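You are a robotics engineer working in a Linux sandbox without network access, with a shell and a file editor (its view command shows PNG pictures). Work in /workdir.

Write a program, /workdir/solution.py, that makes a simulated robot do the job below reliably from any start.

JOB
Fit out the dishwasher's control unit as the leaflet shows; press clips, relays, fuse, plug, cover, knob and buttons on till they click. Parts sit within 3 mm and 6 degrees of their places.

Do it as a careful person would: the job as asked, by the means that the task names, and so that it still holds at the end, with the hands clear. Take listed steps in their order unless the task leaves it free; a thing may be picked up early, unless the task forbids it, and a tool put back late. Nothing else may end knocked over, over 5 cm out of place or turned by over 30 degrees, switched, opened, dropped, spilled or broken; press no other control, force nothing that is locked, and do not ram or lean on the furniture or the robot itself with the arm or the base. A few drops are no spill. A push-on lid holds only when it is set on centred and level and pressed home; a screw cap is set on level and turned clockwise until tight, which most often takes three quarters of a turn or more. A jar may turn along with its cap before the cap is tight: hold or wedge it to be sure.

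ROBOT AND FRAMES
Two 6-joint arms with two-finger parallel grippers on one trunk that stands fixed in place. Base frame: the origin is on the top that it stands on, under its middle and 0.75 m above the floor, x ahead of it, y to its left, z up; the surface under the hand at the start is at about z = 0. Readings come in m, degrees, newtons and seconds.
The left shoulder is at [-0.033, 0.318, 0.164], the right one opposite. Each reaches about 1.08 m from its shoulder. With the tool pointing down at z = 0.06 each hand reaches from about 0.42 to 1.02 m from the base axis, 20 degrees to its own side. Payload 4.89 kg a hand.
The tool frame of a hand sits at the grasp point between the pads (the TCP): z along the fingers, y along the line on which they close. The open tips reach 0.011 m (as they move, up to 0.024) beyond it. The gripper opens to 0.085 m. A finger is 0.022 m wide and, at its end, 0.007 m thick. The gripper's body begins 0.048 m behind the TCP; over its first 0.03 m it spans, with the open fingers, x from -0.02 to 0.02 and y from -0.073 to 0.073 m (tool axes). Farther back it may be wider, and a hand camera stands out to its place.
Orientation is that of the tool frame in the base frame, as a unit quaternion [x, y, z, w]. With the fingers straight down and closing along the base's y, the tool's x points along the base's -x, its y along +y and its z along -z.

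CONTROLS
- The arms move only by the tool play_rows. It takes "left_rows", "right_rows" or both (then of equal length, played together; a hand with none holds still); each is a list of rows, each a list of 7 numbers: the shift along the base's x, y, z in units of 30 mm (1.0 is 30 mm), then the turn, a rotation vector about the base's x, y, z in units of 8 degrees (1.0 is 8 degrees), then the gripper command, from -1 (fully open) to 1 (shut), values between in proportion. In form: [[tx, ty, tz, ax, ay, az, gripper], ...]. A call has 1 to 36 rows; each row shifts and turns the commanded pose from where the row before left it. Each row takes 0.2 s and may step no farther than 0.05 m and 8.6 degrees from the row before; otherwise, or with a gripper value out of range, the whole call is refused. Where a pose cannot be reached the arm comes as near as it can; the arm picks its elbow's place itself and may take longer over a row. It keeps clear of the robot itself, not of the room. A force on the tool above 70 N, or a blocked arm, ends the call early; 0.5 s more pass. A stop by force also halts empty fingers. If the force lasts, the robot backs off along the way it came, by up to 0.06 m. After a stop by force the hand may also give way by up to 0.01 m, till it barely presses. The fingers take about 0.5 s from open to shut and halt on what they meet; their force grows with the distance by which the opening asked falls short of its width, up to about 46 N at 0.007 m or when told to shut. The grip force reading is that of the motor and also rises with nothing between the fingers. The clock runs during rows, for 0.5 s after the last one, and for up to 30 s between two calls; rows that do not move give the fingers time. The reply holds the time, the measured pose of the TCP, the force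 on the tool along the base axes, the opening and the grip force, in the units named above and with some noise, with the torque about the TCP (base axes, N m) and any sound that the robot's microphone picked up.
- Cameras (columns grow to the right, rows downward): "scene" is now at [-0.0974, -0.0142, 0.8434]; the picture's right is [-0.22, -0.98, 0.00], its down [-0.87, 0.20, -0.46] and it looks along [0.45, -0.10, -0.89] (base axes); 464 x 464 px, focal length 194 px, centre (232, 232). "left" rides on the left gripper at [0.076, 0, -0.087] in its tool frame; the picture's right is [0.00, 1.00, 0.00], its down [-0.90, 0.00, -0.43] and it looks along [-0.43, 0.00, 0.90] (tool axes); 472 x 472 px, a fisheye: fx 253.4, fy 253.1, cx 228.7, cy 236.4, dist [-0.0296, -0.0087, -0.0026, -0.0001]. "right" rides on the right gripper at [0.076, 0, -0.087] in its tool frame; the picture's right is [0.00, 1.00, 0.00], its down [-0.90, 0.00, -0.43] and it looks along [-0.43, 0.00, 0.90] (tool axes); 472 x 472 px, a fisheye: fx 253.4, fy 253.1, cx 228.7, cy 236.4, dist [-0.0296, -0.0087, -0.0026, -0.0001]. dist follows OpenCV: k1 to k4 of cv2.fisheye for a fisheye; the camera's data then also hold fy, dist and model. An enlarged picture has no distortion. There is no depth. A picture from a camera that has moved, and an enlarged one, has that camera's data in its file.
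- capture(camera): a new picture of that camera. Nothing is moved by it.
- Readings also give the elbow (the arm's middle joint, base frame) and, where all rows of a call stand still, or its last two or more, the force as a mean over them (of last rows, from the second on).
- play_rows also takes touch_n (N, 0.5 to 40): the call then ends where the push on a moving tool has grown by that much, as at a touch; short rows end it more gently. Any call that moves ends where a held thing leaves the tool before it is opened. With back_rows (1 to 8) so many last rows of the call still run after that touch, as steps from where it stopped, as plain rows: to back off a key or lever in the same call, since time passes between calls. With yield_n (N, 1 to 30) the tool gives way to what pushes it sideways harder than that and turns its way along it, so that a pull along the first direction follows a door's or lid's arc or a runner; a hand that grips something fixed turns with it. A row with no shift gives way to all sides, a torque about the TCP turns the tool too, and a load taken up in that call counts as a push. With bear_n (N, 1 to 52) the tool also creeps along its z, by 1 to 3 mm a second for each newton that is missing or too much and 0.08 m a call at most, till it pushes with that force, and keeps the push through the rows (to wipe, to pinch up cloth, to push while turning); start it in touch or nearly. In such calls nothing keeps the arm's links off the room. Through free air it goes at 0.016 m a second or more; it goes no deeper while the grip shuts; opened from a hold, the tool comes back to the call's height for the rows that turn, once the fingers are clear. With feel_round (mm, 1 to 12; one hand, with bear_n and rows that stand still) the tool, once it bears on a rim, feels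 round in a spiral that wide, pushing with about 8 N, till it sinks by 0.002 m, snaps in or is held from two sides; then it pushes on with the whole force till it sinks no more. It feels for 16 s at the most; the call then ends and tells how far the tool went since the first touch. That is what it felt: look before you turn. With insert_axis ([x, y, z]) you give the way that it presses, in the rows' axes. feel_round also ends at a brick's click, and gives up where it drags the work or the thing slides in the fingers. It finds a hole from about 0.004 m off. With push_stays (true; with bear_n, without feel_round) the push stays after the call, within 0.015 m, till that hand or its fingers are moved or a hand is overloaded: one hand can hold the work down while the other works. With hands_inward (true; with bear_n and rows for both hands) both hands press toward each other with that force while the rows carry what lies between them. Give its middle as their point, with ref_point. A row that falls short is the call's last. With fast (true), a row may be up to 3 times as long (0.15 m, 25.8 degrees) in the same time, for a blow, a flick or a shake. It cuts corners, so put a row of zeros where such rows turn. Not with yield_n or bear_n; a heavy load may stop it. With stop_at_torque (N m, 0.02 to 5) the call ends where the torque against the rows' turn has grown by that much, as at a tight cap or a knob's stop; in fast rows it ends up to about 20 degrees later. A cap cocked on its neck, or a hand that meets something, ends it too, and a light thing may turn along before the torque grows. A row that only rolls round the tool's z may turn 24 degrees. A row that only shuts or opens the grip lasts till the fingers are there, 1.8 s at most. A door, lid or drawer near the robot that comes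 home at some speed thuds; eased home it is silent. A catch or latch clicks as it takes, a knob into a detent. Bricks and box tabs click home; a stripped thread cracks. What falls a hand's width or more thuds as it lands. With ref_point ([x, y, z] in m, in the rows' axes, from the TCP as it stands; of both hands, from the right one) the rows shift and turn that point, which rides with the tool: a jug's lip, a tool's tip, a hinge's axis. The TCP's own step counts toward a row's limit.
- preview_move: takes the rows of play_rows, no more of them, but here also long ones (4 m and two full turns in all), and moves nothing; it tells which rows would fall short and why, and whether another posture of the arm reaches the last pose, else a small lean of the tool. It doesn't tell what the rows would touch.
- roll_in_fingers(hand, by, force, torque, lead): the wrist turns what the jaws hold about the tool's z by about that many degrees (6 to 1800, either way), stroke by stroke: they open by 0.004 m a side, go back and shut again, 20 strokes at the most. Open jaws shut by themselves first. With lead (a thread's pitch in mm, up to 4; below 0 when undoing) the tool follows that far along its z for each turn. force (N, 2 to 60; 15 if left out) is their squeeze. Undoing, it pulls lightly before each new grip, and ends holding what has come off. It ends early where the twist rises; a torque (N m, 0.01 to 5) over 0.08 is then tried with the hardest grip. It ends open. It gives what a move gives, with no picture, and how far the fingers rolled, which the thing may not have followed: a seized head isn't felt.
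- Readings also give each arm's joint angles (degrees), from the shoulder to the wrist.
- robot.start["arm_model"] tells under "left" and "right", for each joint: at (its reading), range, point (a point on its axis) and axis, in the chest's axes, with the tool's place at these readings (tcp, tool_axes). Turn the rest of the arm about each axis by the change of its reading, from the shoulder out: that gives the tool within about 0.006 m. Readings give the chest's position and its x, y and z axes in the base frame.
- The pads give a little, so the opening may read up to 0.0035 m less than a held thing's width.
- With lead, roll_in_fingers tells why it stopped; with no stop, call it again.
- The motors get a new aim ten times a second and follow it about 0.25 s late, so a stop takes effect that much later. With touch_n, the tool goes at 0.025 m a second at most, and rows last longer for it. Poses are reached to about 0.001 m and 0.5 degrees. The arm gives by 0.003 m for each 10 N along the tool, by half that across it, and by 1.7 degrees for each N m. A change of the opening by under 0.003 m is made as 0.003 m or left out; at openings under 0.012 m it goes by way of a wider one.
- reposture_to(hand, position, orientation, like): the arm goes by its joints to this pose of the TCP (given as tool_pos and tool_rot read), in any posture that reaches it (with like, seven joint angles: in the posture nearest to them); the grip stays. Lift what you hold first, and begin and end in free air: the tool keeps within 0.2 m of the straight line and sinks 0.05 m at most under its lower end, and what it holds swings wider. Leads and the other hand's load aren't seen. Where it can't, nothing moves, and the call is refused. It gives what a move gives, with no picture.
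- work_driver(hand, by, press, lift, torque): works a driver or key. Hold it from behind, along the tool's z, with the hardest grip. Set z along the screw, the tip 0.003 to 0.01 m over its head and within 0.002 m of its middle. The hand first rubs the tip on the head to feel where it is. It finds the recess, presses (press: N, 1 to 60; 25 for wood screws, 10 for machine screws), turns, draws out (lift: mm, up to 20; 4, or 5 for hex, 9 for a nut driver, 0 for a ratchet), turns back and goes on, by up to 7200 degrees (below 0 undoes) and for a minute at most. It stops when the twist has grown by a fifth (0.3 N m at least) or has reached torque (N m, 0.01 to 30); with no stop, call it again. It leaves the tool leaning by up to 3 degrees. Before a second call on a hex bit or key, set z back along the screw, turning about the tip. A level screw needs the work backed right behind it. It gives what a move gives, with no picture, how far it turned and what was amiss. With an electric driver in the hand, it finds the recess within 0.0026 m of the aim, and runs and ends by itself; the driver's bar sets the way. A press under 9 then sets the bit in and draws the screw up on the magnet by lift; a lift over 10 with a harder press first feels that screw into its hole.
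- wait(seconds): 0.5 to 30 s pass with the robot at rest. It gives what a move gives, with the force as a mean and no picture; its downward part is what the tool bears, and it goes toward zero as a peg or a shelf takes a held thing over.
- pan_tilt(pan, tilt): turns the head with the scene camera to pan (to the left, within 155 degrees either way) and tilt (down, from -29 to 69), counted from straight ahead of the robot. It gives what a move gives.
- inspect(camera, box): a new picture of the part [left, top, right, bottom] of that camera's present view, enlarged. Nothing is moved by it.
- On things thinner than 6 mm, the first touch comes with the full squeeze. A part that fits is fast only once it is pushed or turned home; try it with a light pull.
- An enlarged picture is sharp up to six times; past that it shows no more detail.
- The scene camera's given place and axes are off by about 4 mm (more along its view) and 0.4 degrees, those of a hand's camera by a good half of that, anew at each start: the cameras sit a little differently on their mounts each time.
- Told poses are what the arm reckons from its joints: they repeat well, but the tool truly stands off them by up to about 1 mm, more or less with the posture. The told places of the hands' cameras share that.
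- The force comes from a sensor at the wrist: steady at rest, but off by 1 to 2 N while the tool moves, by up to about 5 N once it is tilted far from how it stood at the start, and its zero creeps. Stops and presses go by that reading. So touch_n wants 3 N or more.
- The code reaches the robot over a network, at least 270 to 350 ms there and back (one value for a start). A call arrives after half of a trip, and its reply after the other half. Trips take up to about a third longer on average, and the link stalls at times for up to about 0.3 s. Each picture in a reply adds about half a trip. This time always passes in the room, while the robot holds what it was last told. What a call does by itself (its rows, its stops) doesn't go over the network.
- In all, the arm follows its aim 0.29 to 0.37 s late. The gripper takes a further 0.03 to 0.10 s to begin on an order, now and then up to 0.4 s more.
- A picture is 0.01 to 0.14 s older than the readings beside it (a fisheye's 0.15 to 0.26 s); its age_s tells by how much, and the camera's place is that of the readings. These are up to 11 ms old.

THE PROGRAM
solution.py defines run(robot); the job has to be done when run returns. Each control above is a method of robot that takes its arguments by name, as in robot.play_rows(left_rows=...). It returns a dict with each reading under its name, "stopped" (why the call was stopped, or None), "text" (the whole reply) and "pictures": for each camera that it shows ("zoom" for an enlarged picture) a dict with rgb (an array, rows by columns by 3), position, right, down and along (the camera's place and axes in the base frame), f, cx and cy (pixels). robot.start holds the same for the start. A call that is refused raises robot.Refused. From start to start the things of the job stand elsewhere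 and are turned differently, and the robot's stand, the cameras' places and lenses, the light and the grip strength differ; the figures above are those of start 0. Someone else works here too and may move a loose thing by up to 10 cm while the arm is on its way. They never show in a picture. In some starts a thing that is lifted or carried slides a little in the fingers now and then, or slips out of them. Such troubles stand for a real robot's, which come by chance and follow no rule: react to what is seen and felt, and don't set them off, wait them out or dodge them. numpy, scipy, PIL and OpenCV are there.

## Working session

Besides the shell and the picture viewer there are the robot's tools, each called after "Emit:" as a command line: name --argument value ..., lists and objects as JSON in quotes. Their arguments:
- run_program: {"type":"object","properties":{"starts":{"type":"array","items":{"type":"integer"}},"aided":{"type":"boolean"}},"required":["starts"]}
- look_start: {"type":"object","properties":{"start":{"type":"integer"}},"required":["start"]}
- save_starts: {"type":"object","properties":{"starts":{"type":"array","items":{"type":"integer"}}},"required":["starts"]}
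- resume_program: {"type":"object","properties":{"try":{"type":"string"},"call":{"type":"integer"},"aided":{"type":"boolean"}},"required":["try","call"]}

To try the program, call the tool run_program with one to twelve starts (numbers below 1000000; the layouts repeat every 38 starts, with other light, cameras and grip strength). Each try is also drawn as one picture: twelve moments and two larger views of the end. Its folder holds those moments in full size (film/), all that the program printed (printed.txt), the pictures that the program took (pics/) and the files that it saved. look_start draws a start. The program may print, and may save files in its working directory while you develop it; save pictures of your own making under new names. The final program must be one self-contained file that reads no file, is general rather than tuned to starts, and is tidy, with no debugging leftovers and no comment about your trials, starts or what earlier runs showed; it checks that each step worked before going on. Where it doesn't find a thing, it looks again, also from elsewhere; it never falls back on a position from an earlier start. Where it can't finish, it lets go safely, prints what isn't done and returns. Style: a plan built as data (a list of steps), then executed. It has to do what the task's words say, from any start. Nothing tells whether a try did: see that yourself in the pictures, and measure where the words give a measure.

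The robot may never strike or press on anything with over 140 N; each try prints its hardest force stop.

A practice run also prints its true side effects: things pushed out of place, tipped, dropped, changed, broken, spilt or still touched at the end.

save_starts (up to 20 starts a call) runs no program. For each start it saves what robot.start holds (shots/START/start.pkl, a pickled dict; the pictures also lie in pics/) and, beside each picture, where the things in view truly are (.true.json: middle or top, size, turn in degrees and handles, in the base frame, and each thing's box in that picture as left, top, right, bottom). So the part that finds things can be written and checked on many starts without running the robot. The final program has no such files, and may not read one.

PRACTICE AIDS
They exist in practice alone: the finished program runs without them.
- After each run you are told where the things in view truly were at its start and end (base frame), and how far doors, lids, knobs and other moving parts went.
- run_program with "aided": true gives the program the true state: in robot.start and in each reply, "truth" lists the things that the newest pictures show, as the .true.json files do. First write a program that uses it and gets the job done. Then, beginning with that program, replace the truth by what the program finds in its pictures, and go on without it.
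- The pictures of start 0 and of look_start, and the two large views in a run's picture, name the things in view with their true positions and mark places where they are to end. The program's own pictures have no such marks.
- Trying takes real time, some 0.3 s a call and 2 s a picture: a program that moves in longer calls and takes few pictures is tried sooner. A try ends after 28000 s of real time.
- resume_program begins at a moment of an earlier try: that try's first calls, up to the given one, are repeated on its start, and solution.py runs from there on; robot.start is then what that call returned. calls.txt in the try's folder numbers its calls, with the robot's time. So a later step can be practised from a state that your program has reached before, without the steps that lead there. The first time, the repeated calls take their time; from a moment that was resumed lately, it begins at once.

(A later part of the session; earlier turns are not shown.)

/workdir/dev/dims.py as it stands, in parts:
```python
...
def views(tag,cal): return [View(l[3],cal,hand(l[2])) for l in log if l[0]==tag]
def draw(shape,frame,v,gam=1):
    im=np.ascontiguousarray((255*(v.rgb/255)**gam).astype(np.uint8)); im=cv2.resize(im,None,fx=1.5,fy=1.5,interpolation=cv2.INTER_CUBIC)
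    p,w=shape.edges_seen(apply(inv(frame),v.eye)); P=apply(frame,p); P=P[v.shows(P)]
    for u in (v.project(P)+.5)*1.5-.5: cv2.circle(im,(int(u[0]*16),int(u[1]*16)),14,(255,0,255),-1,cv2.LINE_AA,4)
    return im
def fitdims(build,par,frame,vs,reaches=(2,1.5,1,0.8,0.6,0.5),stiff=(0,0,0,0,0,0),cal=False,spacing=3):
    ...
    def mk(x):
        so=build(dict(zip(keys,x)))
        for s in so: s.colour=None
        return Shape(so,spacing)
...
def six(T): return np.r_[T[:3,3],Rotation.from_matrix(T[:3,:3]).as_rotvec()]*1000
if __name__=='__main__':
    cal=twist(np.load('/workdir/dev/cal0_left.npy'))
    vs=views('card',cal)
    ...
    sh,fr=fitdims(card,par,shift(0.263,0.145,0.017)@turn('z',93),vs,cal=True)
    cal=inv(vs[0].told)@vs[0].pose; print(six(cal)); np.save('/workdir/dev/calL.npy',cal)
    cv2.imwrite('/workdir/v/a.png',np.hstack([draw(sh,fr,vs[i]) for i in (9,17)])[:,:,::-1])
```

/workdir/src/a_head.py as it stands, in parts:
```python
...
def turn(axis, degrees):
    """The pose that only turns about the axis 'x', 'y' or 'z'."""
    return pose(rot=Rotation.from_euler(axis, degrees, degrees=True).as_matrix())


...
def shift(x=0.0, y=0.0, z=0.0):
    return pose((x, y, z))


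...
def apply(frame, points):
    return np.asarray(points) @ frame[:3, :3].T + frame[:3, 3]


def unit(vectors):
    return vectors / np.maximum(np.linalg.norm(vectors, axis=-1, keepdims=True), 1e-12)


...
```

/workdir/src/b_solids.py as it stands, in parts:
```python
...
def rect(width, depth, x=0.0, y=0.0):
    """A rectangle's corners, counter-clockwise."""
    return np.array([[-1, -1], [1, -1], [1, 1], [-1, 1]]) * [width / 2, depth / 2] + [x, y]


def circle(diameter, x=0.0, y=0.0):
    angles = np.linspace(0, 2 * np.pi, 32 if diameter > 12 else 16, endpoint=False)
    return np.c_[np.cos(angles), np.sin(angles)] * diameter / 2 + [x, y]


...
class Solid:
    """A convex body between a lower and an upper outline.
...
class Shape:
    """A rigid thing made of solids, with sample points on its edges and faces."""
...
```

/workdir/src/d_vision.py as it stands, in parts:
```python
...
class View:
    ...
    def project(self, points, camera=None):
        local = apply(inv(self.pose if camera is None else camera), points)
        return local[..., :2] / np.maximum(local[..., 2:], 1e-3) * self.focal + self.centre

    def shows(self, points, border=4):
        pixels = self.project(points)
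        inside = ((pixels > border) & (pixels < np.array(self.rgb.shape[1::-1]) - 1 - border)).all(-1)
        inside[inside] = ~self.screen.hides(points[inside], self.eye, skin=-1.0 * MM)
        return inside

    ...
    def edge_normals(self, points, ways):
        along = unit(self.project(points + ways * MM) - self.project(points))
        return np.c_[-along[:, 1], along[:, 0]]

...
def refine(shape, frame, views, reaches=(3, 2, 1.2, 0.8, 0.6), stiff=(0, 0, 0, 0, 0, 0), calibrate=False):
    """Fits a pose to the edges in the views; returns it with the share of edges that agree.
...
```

View /workdir/v/a.png

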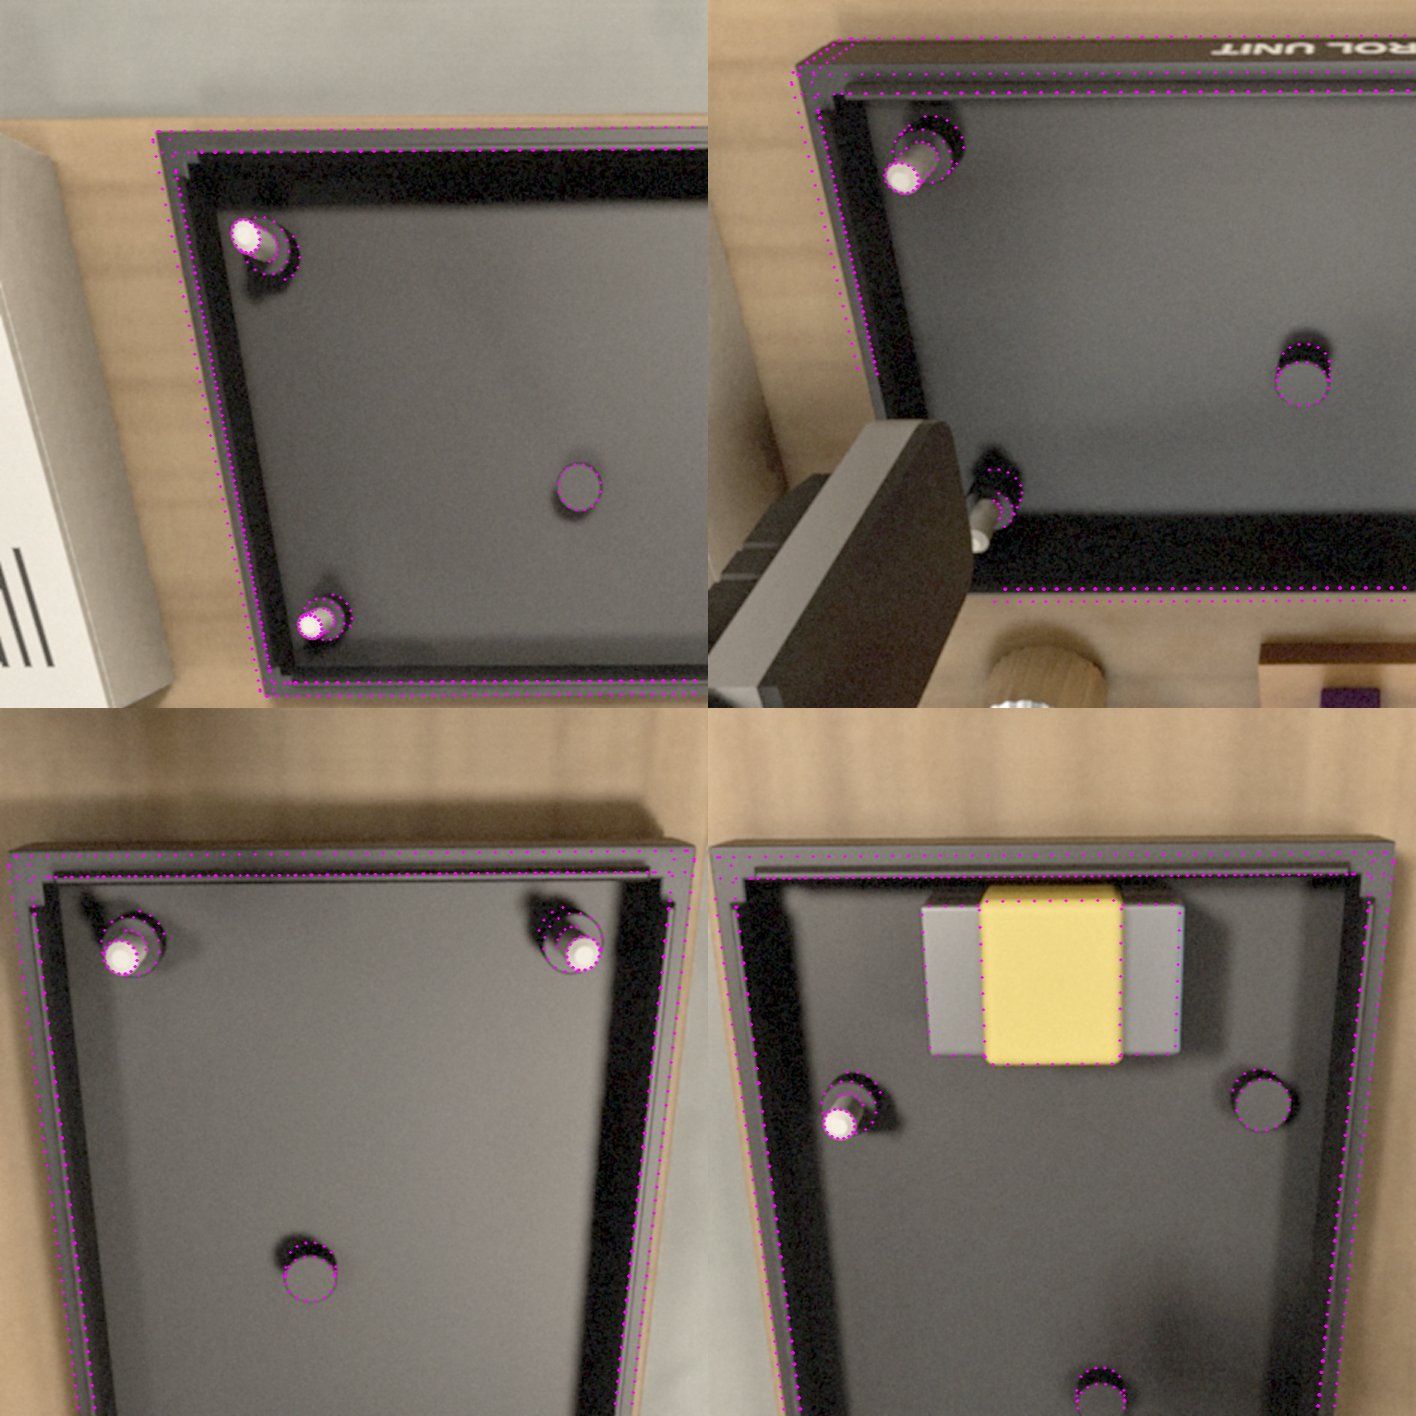

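```bash
cd /workdir && cat > dev/scan.py <<'E'
import sys; sys.path.insert(0,'/workdir/dev')
from dims import *
def energy(vs,frame,a,b,n=40,hull=None):
    """mean gradient magnitude across a 3d segment (mm, in frame)"""
    P=apply(frame,np.linspace(a,b,n)*MM); w=unit(P[-1]-P[0])[None].repeat(n,0); tot=[]
    for v in vs:
        ok=v.shows(P)
        if ok.sum()<5: continue
        px=v.project(P[ok]); nr=v.edge_normals(P[ok],w[ok])
        g=lambda q:cv2.remap(v.tone,np.float32(q[:,:1]),np.float32(q[:,1:]),cv2.INTER_LINEAR)[:,0]
        tot.append(np.sqrt(np.linalg.norm(g(px+nr*.7)-g(px-nr*.7),axis=1)).mean())
    return np.mean(tot) if tot else 0
def section(vs,frame,mk,us,zs):
    E=np.array([[energy(vs,frame,*mk(u,z)) for u in us] for z in zs[::-1]])
    im=cv2.resize(np.uint8(255*((E-E.min())/np.ptp(E))**2),None,fx=6,fy=6,interpolation=cv2.INTER_CUBIC); im=cv2.cvtColor(im,8)
    for u in us:
        if abs(u/5-round(u/5))<1e-6: x=int((u-us[0])/(us[1]-us[0])*6+3); cv2.line(im,(x,0),(x,8),(0,255,0)); cv2.putText(im,str(int(u)),(x-8,20),0,.4,(0,255,0))
    for z in zs:
        if abs(z/5-round(z/5))<1e-6: y=int((zs[-1]-z)/(zs[1]-zs[0])*6+3); cv2.line(im,(0,y),(8,y),(0,255,0)); cv2.putText(im,str(int(z)),(10,y+4),0,.4,(0,255,0))
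    from scipy.ndimage import maximum_filter
    pk=np.argwhere(E==maximum_filter(E,5)); pk=sorted(pk,key=lambda p:-E[tuple(p)])[:6]
    print([(float(us[j]),float(zs[::-1][i]),round(float(E[i,j]),2)) for i,j in pk])
    return im
if __name__=='__main__':
    cal=np.load('/workdir/dev/calL.npy'); vs=views('housing',cal)
    fr=shift(0.267,-0.12,0.009)@turn('z',-89.97)
    zs=np.arange(-2,32,.25)
    ims=[section(vs,fr,lambda u,z:((-90,s*u,z),(90,s*u,z)),np.arange(54,69,.25),zs) for s in(-1,1)]+[section(vs,fr,lambda u,z:((s*u,-50,z),(s*u,50,z)),np.arange(99,114,.25),zs) for s in(-1,1)]
    cv2.imwrite('/workdir/v/a.png',np.hstack(ims))
    cv2.imwrite('/workdir/v/b.png',np.hstack([cv2.resize(np.uint8(255*(vs[i].rgb[a:a+160,b:b+160]/255)**.5),None,fx=4,fy=4,interpolation=cv2.INTER_CUBIC) for i,a,b in((5,10,40),(13,0,110),(14,40,312))])[:,:,::-1])
E
python dev/scan.py
```

```text
[(59.75, 25.75, 7.12), (65.0, 20.25, 6.12), (61.25, 19.75, 5.65), (62.75, 14.0, 5.51), (60.75, 21.75, 5.4), (65.0, 5.25, 5.39)]
[(60.0, 24.25, 5.63), (59.25, 26.0, 5.43), (64.75, 20.0, 4.98), (62.5, 13.25, 4.84), (61.25, 18.25, 4.65), (66.5, 26.25, 4.51)]
[(105.0, 25.5, 5.91), (105.75, 23.75, 5.58), (105.5, 29.5, 5.54), (111.25, 18.0, 5.47), (106.75, 21.75, 5.43), (107.25, 26.0, 5.33)]
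[(109.0, 20.75, 6.25), (105.25, 28.5, 5.95), (106.25, 26.5, 5.71), (104.75, 24.25, 5.63), (110.0, 18.5, 5.53), (103.0, 9.0, 5.26)]
```

View /workdir/v/a.png

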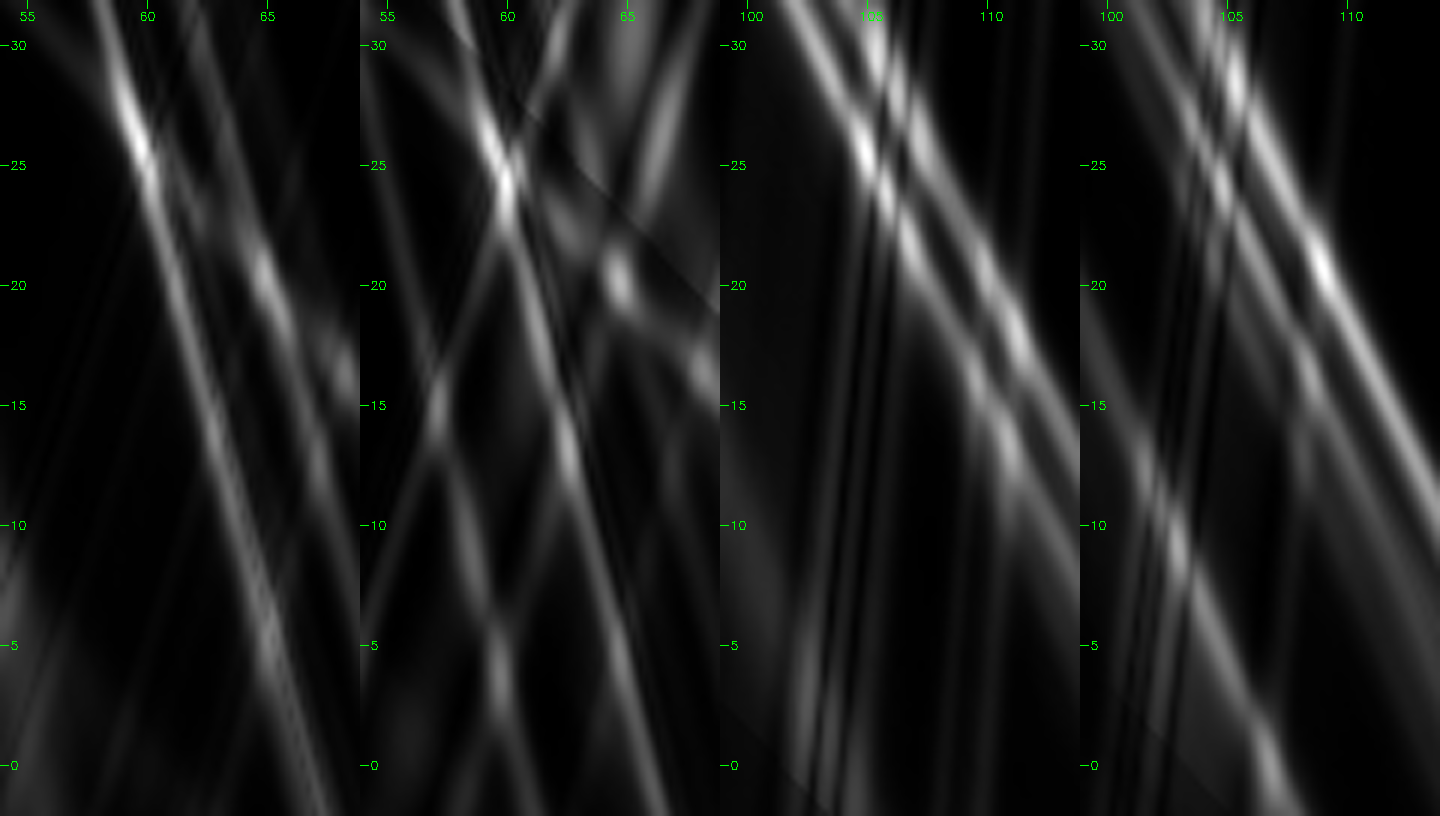

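View /workdir/v/b.png

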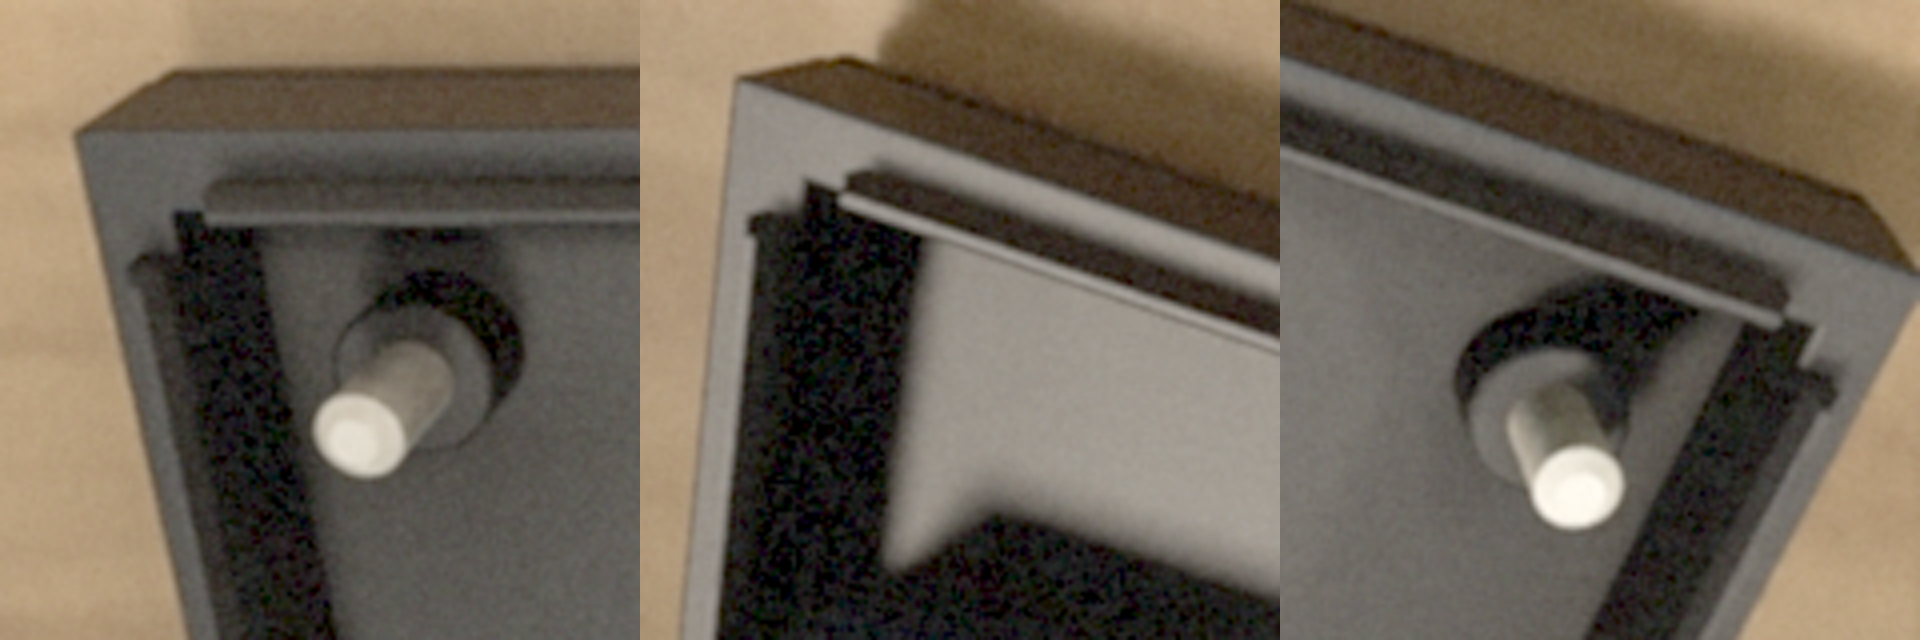

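```bash
cd /workdir && cat > dev/d_housing.py <<'E'
import sys; sys.path.insert(0,'/workdir/dev')
from dims import *
cal=np.load('/workdir/dev/calL.npy')
vs=views('housing',cal)
def housing(p):
    W,D=220,130
    S=[Solid(rect(W,D),0,4,plain=True)]
    t=6
    S+=[Solid(rect(W,t,0,y*(D-t)/2),0,p['wall']) for y in(-1,1)]+[Solid(rect(t,D,x*(W-t)/2,0),0,p['wall']) for x in(-1,1)]
    S+=[Solid(rect(202,1.5,0,y*p['ly']),p['wall'],p['lip']) for y in(-1,1)]+[Solid(rect(1.5,112,x*(p['ly']+45),0),p['wall'],p['lip']) for x in(-1,1)]
    S+=[Solid(rect(p['tw'],p['td'],p['tx'],0),4,p['tz']),Solid(rect(p['yw'],p['yd'],p['tx'],0),4,p['yz'])]
    for x,y in ((-1,-1),(1,-1),(1,1)):
        c=(p['cx']+74*x,44*y)
        S+=[Solid(circle(p['bd'],*c),4,p['bz']),Solid(circle(p['pd'],*c),p['bz'],p['pz'])]
    S+=[Solid(circle(p['bd'],p['cx']-74,44),4,p['bz']),Solid(circle(p['bd'],p['mx'],p['my']),4,p['bz'])]
    return S
par=dict(wall=20,ly=59.8,lip=25,tw=27,td=46,tx=-86.5,tz=34,yw=29,yd=25,yz=37.5,cx=17,bd=12,bz=15,pd=6.4,pz=26,mx=17,my=10)
sh,fr=fitdims(housing,par,shift(0.267,-0.1195,0.009)@turn('z',-90),vs,reaches=(1,1,0.8,0.6,0.5),stiff=(0,0,1,1,1,0))
E
python dev/d_housing.py; python -c "
import pickle,numpy as np
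from PIL import Image
log=pickle.load(open('runs/007_start0/log.pkl','rb'))
def sheet(tag,out,cols,sc):
    ims=[Image.fromarray(np.asarray(l[3]['rgb']).astype('uint8')) for l in log if l[0] in tag]
    w=int(472*sc); M=Image.new('RGB',(w*cols,w*((len(ims)+cols-1)//cols)))
    for k,i in enumerate(ims): M.paste(i.resize((w,w),Image.LANCZOS),(k%cols*w,k//cols*w))
    M.save(out)
sheet(['cover','leaflet'],'v/a.png',5,0.7)
sheet('blue orange fuse plug knob green red clip'.split(),'v/b.png',8,0.5)
"
```

```text
{'wall': 19.73, 'ly': 60.19, 'lip': 25.93, 'tw': 27.31, 'td': 47.1, 'tx': -86.79, 'tz': 34.54, 'yw': 29.67, 'yd': 25.36, 'yz': 37.17, 'cx': 16.98, 'bd': 11.39, 'bz': 15.0, 'pd': 6.38, 'pz': 26.41, 'mx': 17.02, 'my': 10.07} agree 0.51
 at [ 266.829 -119.479    9.017] [ -0.      0.001 -89.957]
```

View /workdir/v/a.png

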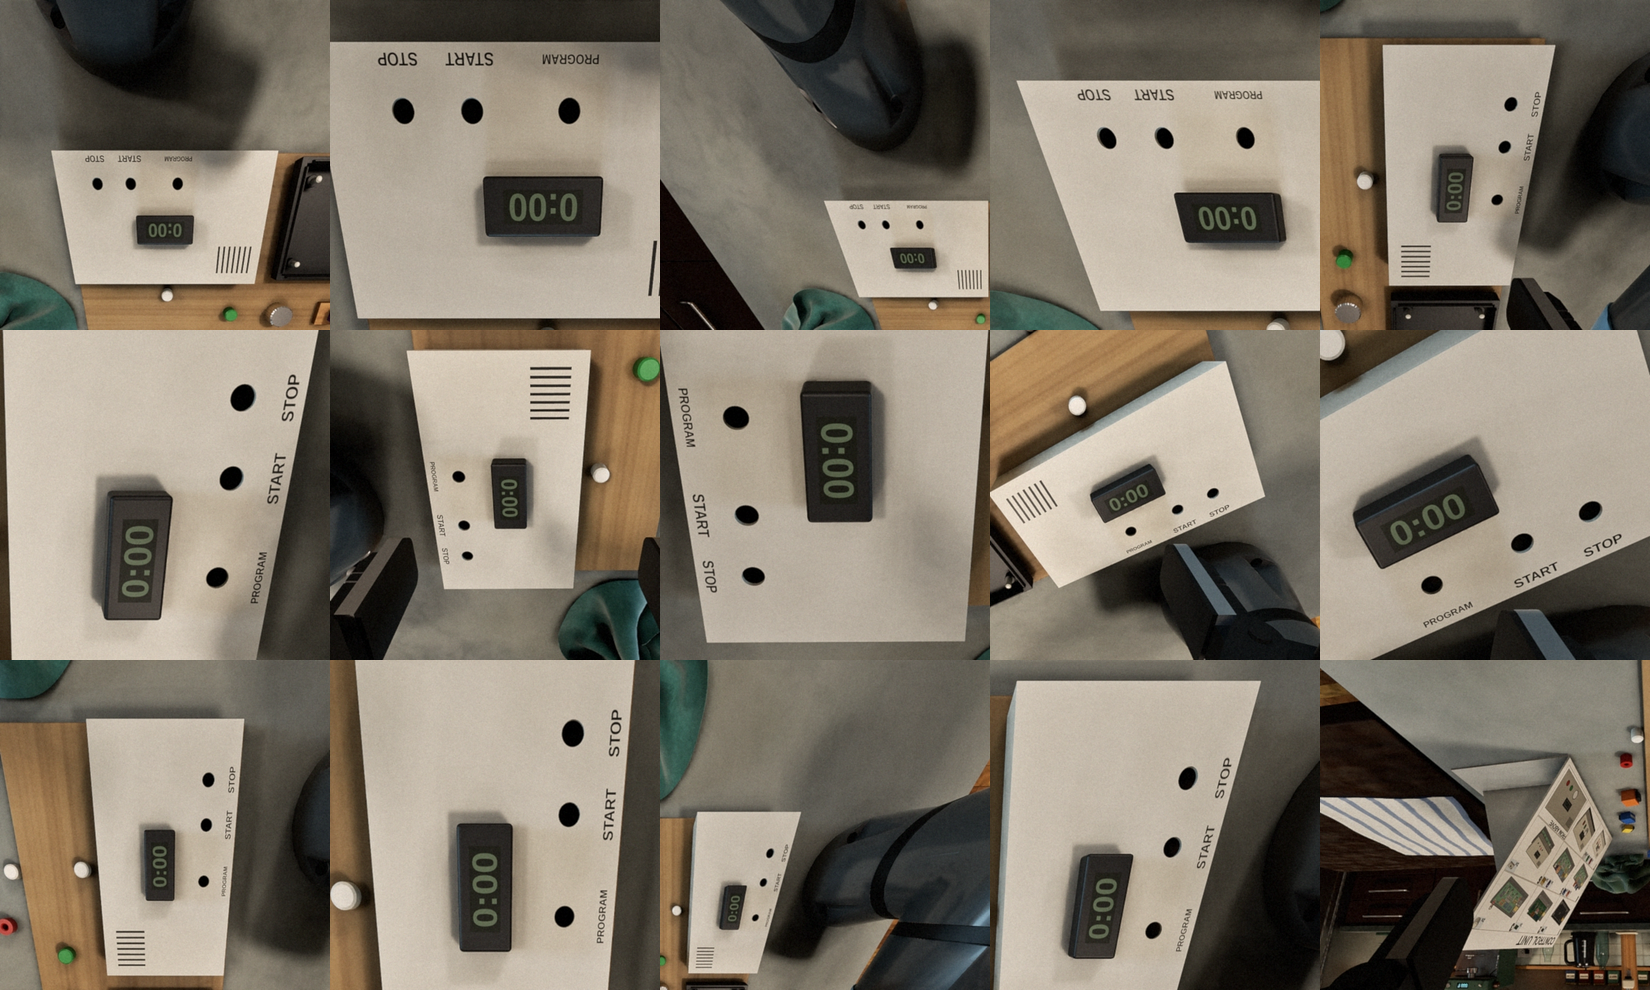

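View /workdir/v/b.png

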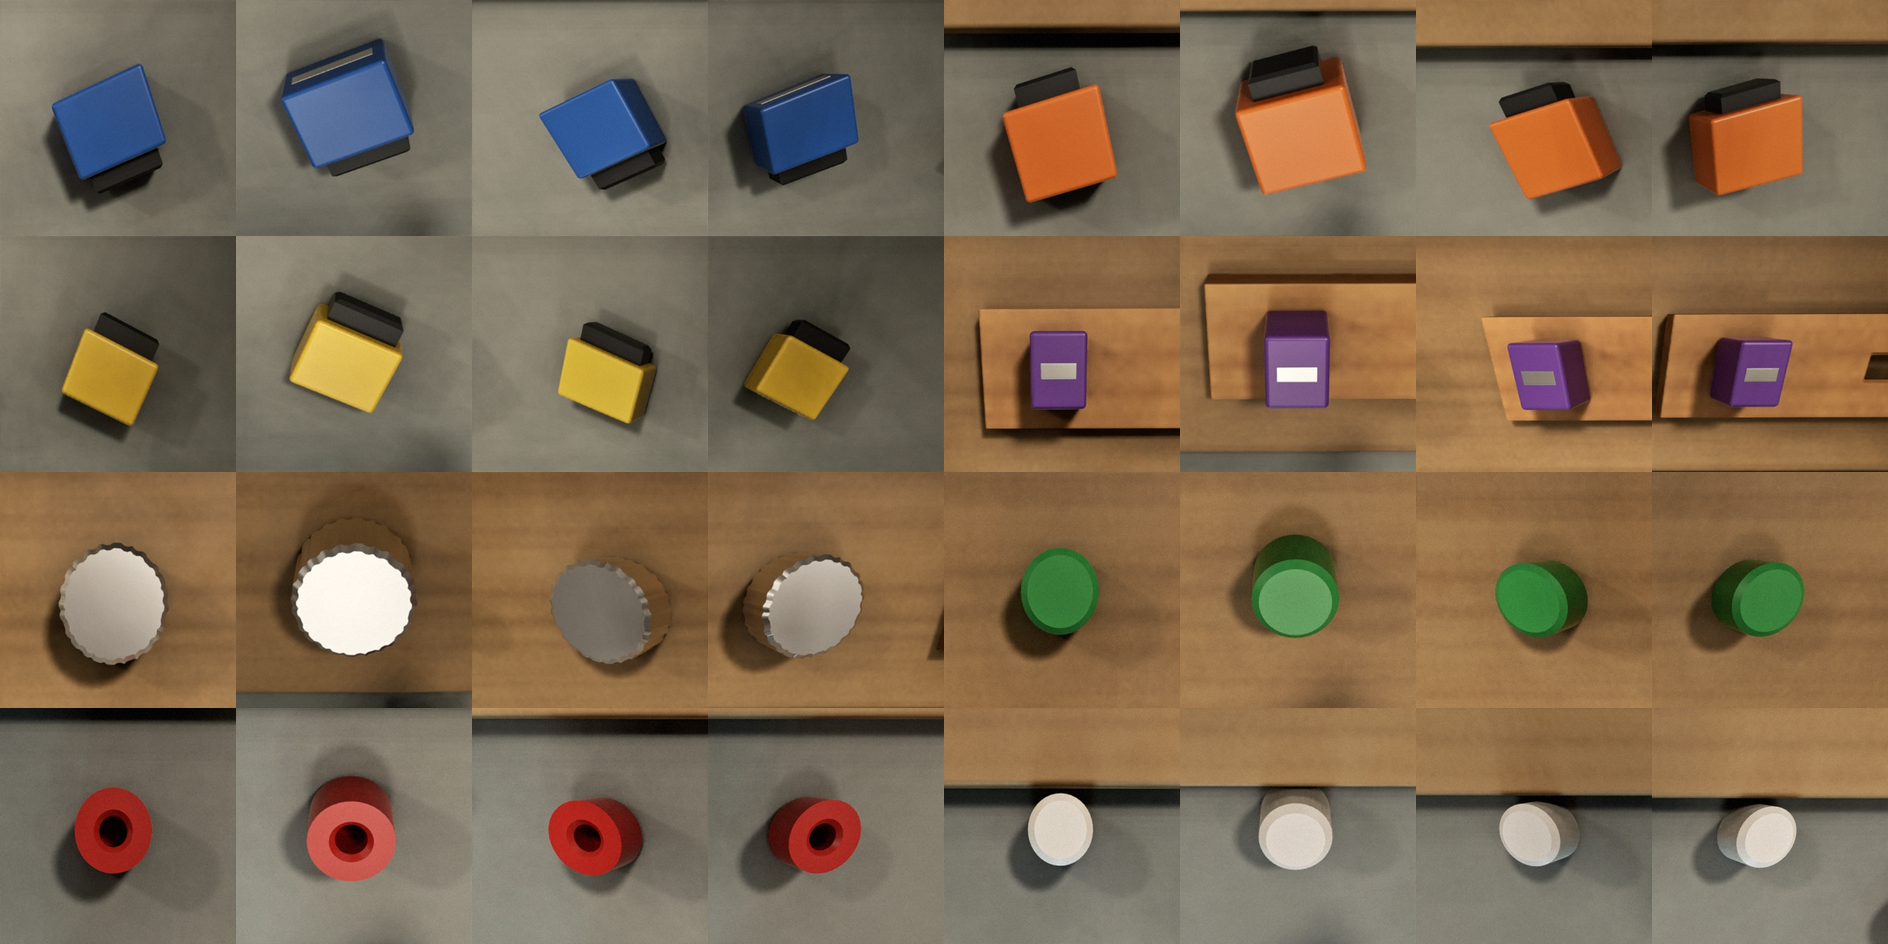

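```bash
cd /workdir && cat > dev/d_rest.py <<'E'
import sys; sys.path.insert(0,'/workdir/dev')
from dims import *
ims=[]
vs=views('cover',np.eye(4))
def cover(p):
    S=[Solid(rect(p['W'],p['D']),0,p['h']),Solid(rect(p['dw'],p['dd'],p['dx'],p['dy']),p['h'],p['dz'])]
    for n in '123': S.append(Solid(circle(p['od'],p['s'+n],p['sy']),p['h'],p['h']))
    for k in range(7): S.append(Solid(rect(p['vw'],p['vd'],p['vx']+k*p['vp'],p['vy']),p['h'],p['h']))
    return S
par=dict(W=220,D=130,h=41,dw=60,dd=28,dx=0,dy=4,dz=53,od=10,s1=-13,s2=35,s3=69,sy=-38,vw=2,vd=30,vx=-96,vp=6,vy=36)
sh=Shape(cover(par)[:5],3); fr=shift(0.267,-0.3745,0.009)@turn('z',-90)
fr,ag=refine(sh,fr,vs,(6,5,4,3,2,2,1.5,1),stiff=(0,0,0,1,1,0),calibrate=True); print(ag,fr[:3,3])
sh,fr=fitdims(cover,par,fr,vs,cal=True)
calR=inv(vs[0].told)@vs[0].pose; print(six(calR)); np.save('/workdir/dev/calR.npy',calR)
ims+=[draw(sh,fr,vs[i]) for i in (0,8)]
calL=np.load('/workdir/dev/calL.npy')
def relay(p):
    return [Solid(rect(p['w'],p['d']),p['f'],p['h']),Solid(rect(p['fw'],p['fd']),p['c'],p['f']),Solid(rect(p['fw']-2*p['c'],p['fd']-2*p['c']),0,p['c'],upper=rect(p['fw'],p['fd']))]
for n,(w,d,h),c,yaw,s in (('blue',(28,17,28),(.469,-.082,.0085),-68,1),('orange',(28,21,31),(.452,-.188,.0105),105,1),('fuse',(24,13,25),(.471,-.008,.0065),65,1)):
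    vs=views(n,calL); best=None
    for s in (1,-1):
        par=dict(w=w,d=d,h=h,f=6,fw=w-8,fd=d-8,c=1)
        fr=shift(*c)@turn('z',yaw)@turn('x',90*s)@shift(z=-h/2000)
        fr,ag=refine(Shape(relay(par),1),fr,vs)
        if best is None or ag>best[0]: best=ag,fr
    sh,fr=fitdims(relay,par,best[1],vs,reaches=(1.5,1,1,.7,.5,.4),spacing=1)
    ims.append(draw(sh,fr,vs[1]))
vs=views('plug',calL)
sh,fr=fitdims(lambda p:[Solid(rect(p['w'],p['d']),6,p['h']),Solid(rect(p['lw'],p['ld']),p['h'],p['h'])],dict(w=16,d=20,h=24,lw=10,ld=4),shift(.384,-.1275,.011)@turn('z',-90),vs,spacing=1,stiff=(0,0,0,1,1,0)); ims.append(draw(sh,fr,vs[1]))
def cyl(p): return [Solid(circle(p['d']),0,p['h']-p['c']),Solid(circle(p['d']),p['h']-p['c'],p['h'],upper=circle(p['u']))]
for n,d,h,c,cal in (('knob',32,20,(.384,-.2095,.009),calL),('green',18,15,(.384,-.2795,.009),calR),('clip',15,14,(.434,-.37,0),calR)):
    vs=views(n,cal); sh,fr=fitdims(cyl,dict(d=d,h=h,c=1.5,u=d-3),shift(*c),vs,spacing=1,stiff=(0,0,0,1,1,1)); ims.append(draw(sh,fr,vs[1]))
vs=views('red',calR)
sh,fr=fitdims(lambda p:[Solid(circle(p['d']),0,15),Solid(circle(p['o']),15,15),Solid(circle(p['i']),15.01,15.01)],dict(d=18,o=9,i=6.5),shift(.452,-.312,0),vs,spacing=1,stiff=(0,0,0,1,1,1)); ims.append(draw(sh,fr,vs[1]))
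vs=views('board',calL)
def board(p):
    S=[Solid(rect(730,230),0,9),Solid(rect(p['rw'],p['rd'],p['rx'],p['ry']),9,p['rz'])]
    for k,(w,d) in enumerate(((20,9),(20,9),(20,13),(16,6))): S.append(Solid(rect(p['w%d'%k],p['d%d'%k],p['x%d'%k],p['ry']),p['rz'],p['rz']))
    return S
par=dict(rw=300,rd=34,rx=-130,ry=75,rz=17)
for k,(x,w,d) in enumerate(((-250,20,9),(-184,20,9),(-119,20,13),(-57,16,6))): par.update({'x%d'%k:x,'w%d'%k:w,'d%d'%k:d})
sh,fr=fitdims(board,par,shift(.309,-.1295,0)@turn('z',-90),vs,reaches=(4,3,2,1.5,1,.7),stiff=(0,1,1,1,1,0)); ims+=[draw(sh,fr,vs[i]) for i in(0,6)]
ims=[cv2.resize(i,(472,472),interpolation=cv2.INTER_AREA) for i in ims]
cv2.imwrite('/workdir/v/a.png',np.vstack([np.hstack(ims[k:k+4]) for k in(0,4,8)])[:,:,::-1])
E
python dev/d_rest.py
```

```text
0.8229190926977706 [ 0.268 -0.375  0.007]
{'W': 220.41, 'D': 130.34, 'h': 37.89, 'dw': 59.71, 'dd': 27.76, 'dx': -0.07, 'dy': 5.01, 'dz': 51.28, 'od': 10.1, 's1': -13.08, 's2': 34.91, 's3': 68.89, 'sy': -37.84, 'vw': 3.93, 'vd': 29.84, 'vx': -95.12, 'vp': 6.0, 'vy': 36.94} agree 0.87
 at [ 267.528 -375.118   -0.869] [ -0.104   0.065 -89.942]
[ 0.521 -2.24  11.973  2.189  2.618 -1.446]
{'w': 27.6, 'd': 15.79, 'h': 27.68, 'f': 5.85, 'fw': 21.92, 'fd': 10.59, 'c': 0.92} agree 0.87
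 at [480.878 -76.629   8.263] [ 89.826  -0.647 -68.443]
{'w': 27.72, 'd': 19.65, 'h': 30.92, 'f': 5.95, 'fw': 18.0, 'fd': 13.84, 'c': 0.96} agree 0.91
 at [ 436.219 -191.675   10.636] [ 90.409   0.406 105.262]
{'w': 23.88, 'd': 11.27, 'h': 24.49, 'f': 5.44, 'fw': 18.13, 'fd': 8.54, 'c': -0.04} agree 0.84
 at [458.625  -2.862   6.98 ] [90.37   0.05  65.312]
{'w': 15.82, 'd': 19.86, 'h': 22.61, 'lw': 10.01, 'ld': 4.13} agree 0.89
 at [ 384.134 -127.827   11.539] [ -0.023  -0.008 -89.55 ]
{'d': 31.6, 'h': 19.83, 'c': 2.17, 'u': 28.78} agree 0.77
 at [ 384.049 -209.74     9.575] [-0.001  0.009  0.002]
{'d': 17.58, 'h': 6.58, 'c': 1.31, 'u': 14.7} agree 0.53
 at [ 384.72  -280.203   11.527] [ 0.015 -0.037  0.001]Traceback (most recent call last):
  File "/workdir/dev/d_rest.py", line 32, in <module>
    vs=views(n,cal); sh,fr=fitdims(cyl,dict(d=d,h=h,c=1.5,u=d-3),shift(*c),vs,spacing=1,stiff=(0,0,0,1,1,1)); ims.append(draw(sh,fr,vs[1]))
                           ~~~~~~~^^^^^^^^^^^^^^^^^^^^^^^^^^^^^^^^^^^^^^^^^^^^^^^^^^^^^^^^^^^^^^^^^^^^^^^^^^
  File "/workdir/dev/dims.py", line 21, in fitdims
    sh=mk(x); frame,ag=refine(sh,frame,vs,(reach,),stiff,cal)
  File "/workdir/dev/dims.py", line 19, in mk
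    return Shape(so,spacing)
  File "<string>", line 124, in __init__
  File "<string>", line 86, in of
  File "<string>", line 37, in planes
  File "<string>", line 33, in side_normals
ValueError: operands could not be broadcast together with shapes (16,3) (32,3) 
```

View /workdir/v/a.png

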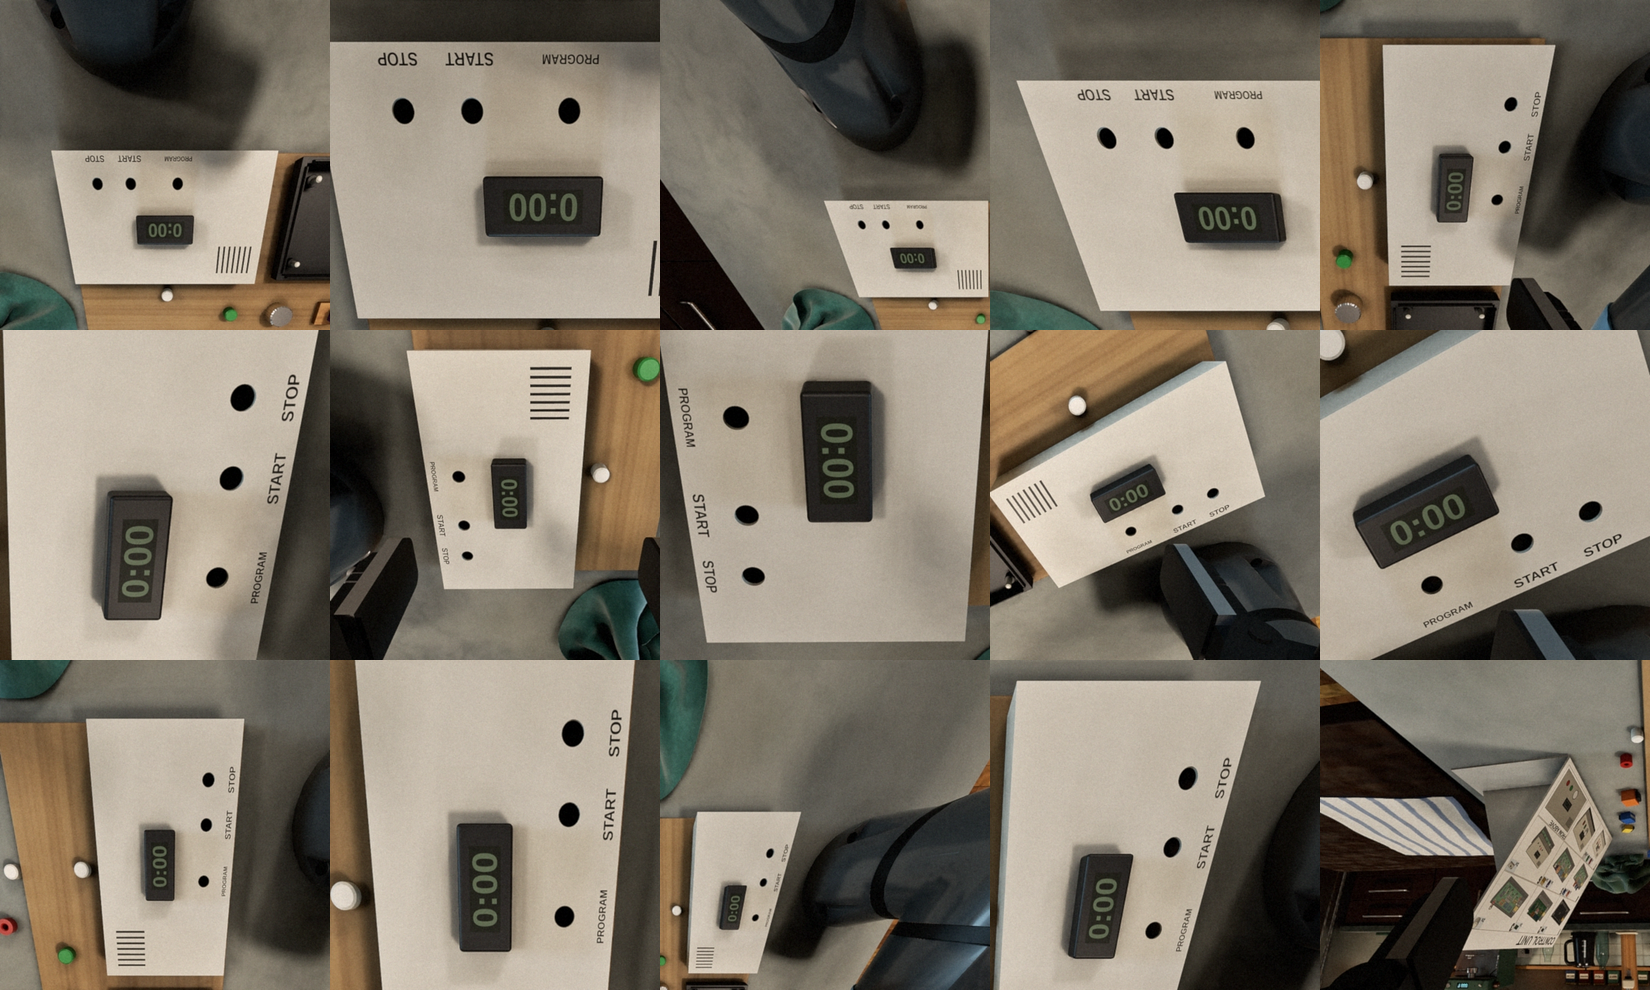

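```bash
cd /workdir && python - <<'E'
s=open('src/b_solids.py').read()
s=s.replace("32 if diameter > 12 else 16","32 if diameter > 10.5 else 16")
open('src/b_solids.py','w').write(s)
s=open('dev/d_rest.py').read()
s=s.replace("par=dict(W=220,D=130,h=41,dw=60,dd=28,dx=0,dy=4,dz=53","par=dict(W=220,D=130,h=40,dw=60,dd=28,dx=0,dy=5,dz=53").replace("vw=2,vd=30,vx=-96,vp=6,vy=36","vw=2,vd=30,vx=-95,vp=6,vy=37")
s=s.replace("stiff=(0,0,0,1,1,0),calibrate=True","stiff=(0,0,10,1,1,0),calibrate=True").replace("Solid(rect(p['dw'],p['dd'],p['dx'],p['dy']),p['h'],p['dz'])","Solid(rect(p['dw'],p['dd'],p['dx'],p['dy']),p['h'],53)").replace("sh,fr=fitdims(cover,par,fr,vs,cal=True)","sh,fr=fitdims(cover,par,fr,vs,cal=True,stiff=(0,0,10,1,1,0),reaches=(1,1,.8,.6,.5))")
open('dev/d_rest.py','w').write(s)
E
python dev/d_rest.py
```

```text
0.8918097240615052 [ 0.268 -0.375  0.009]
{'W': 220.44, 'D': 130.38, 'h': 39.47, 'dw': 59.68, 'dd': 27.79, 'dx': 0.0, 'dy': 5.1, 'dz': 53.0, 'od': 10.19, 's1': -12.99, 's2': 35.1, 's3': 69.0, 'sy': -37.85, 'vw': 3.93, 'vd': 29.86, 'vx': -95.09, 'vp': 6.0, 'vy': 36.97} agree 0.85
 at [ 267.581 -375.105    9.   ] [ -0.008   0.005 -89.931]
[ 0.635  2.645  1.565  1.943  2.301 -1.713]
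{'w': 27.6, 'd': 15.79, 'h': 27.68, 'f': 5.85, 'fw': 21.92, 'fd': 10.59, 'c': 0.92} agree 0.87
 at [480.878 -76.629   8.263] [ 89.826  -0.647 -68.443]
{'w': 27.72, 'd': 19.65, 'h': 30.92, 'f': 5.95, 'fw': 18.0, 'fd': 13.84, 'c': 0.96} agree 0.91
 at [ 436.219 -191.675   10.636] [ 90.409   0.406 105.262]
{'w': 23.88, 'd': 11.27, 'h': 24.49, 'f': 5.44, 'fw': 18.13, 'fd': 8.54, 'c': -0.04} agree 0.84
 at [458.625  -2.862   6.98 ] [90.37   0.05  65.312]
{'w': 15.82, 'd': 19.86, 'h': 22.61, 'lw': 10.01, 'ld': 4.13} agree 0.89
 at [ 384.134 -127.827   11.539] [ -0.023  -0.008 -89.55 ]
{'d': 31.6, 'h': 19.83, 'c': 2.17, 'u': 28.78} agree 0.77
 at [ 384.049 -209.74     9.575] [-0.001  0.009  0.002]
{'d': 18.04, 'h': 15.01, 'c': 1.57, 'u': 15.06} agree 0.95
 at [ 384.452 -280.254   10.728] [-0.019  0.008  0.001]
{'d': 15.19, 'h': 12.42, 'c': 0.01, 'u': 15.19} agree 0.94
 at [ 433.744 -370.049    1.34 ] [ 0.024 -0.042  0.001]
{'d': 18.09, 'o': 9.25, 'i': 6.66} agree 0.83
 at [ 452.119 -312.512    1.073] [-0.029 -0.073  0.002]
{'rw': 299.66, 'rd': 33.89, 'rx': -127.94, 'ry': 75.57, 'rz': 16.79, 'x0': -249.3, 'w0': 23.04, 'd0': 10.84, 'x1': -184.55, 'w1': 23.05, 'd1': 10.94, 'x2': -119.73, 'w2': 19.18, 'd2': 15.04, 'x3': -58.07, 'w3': 20.02, 'd3': 7.95} agree 0.73
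 at [ 308.521 -129.527   -0.062] [ -0.001  -0.005 -89.954]
```

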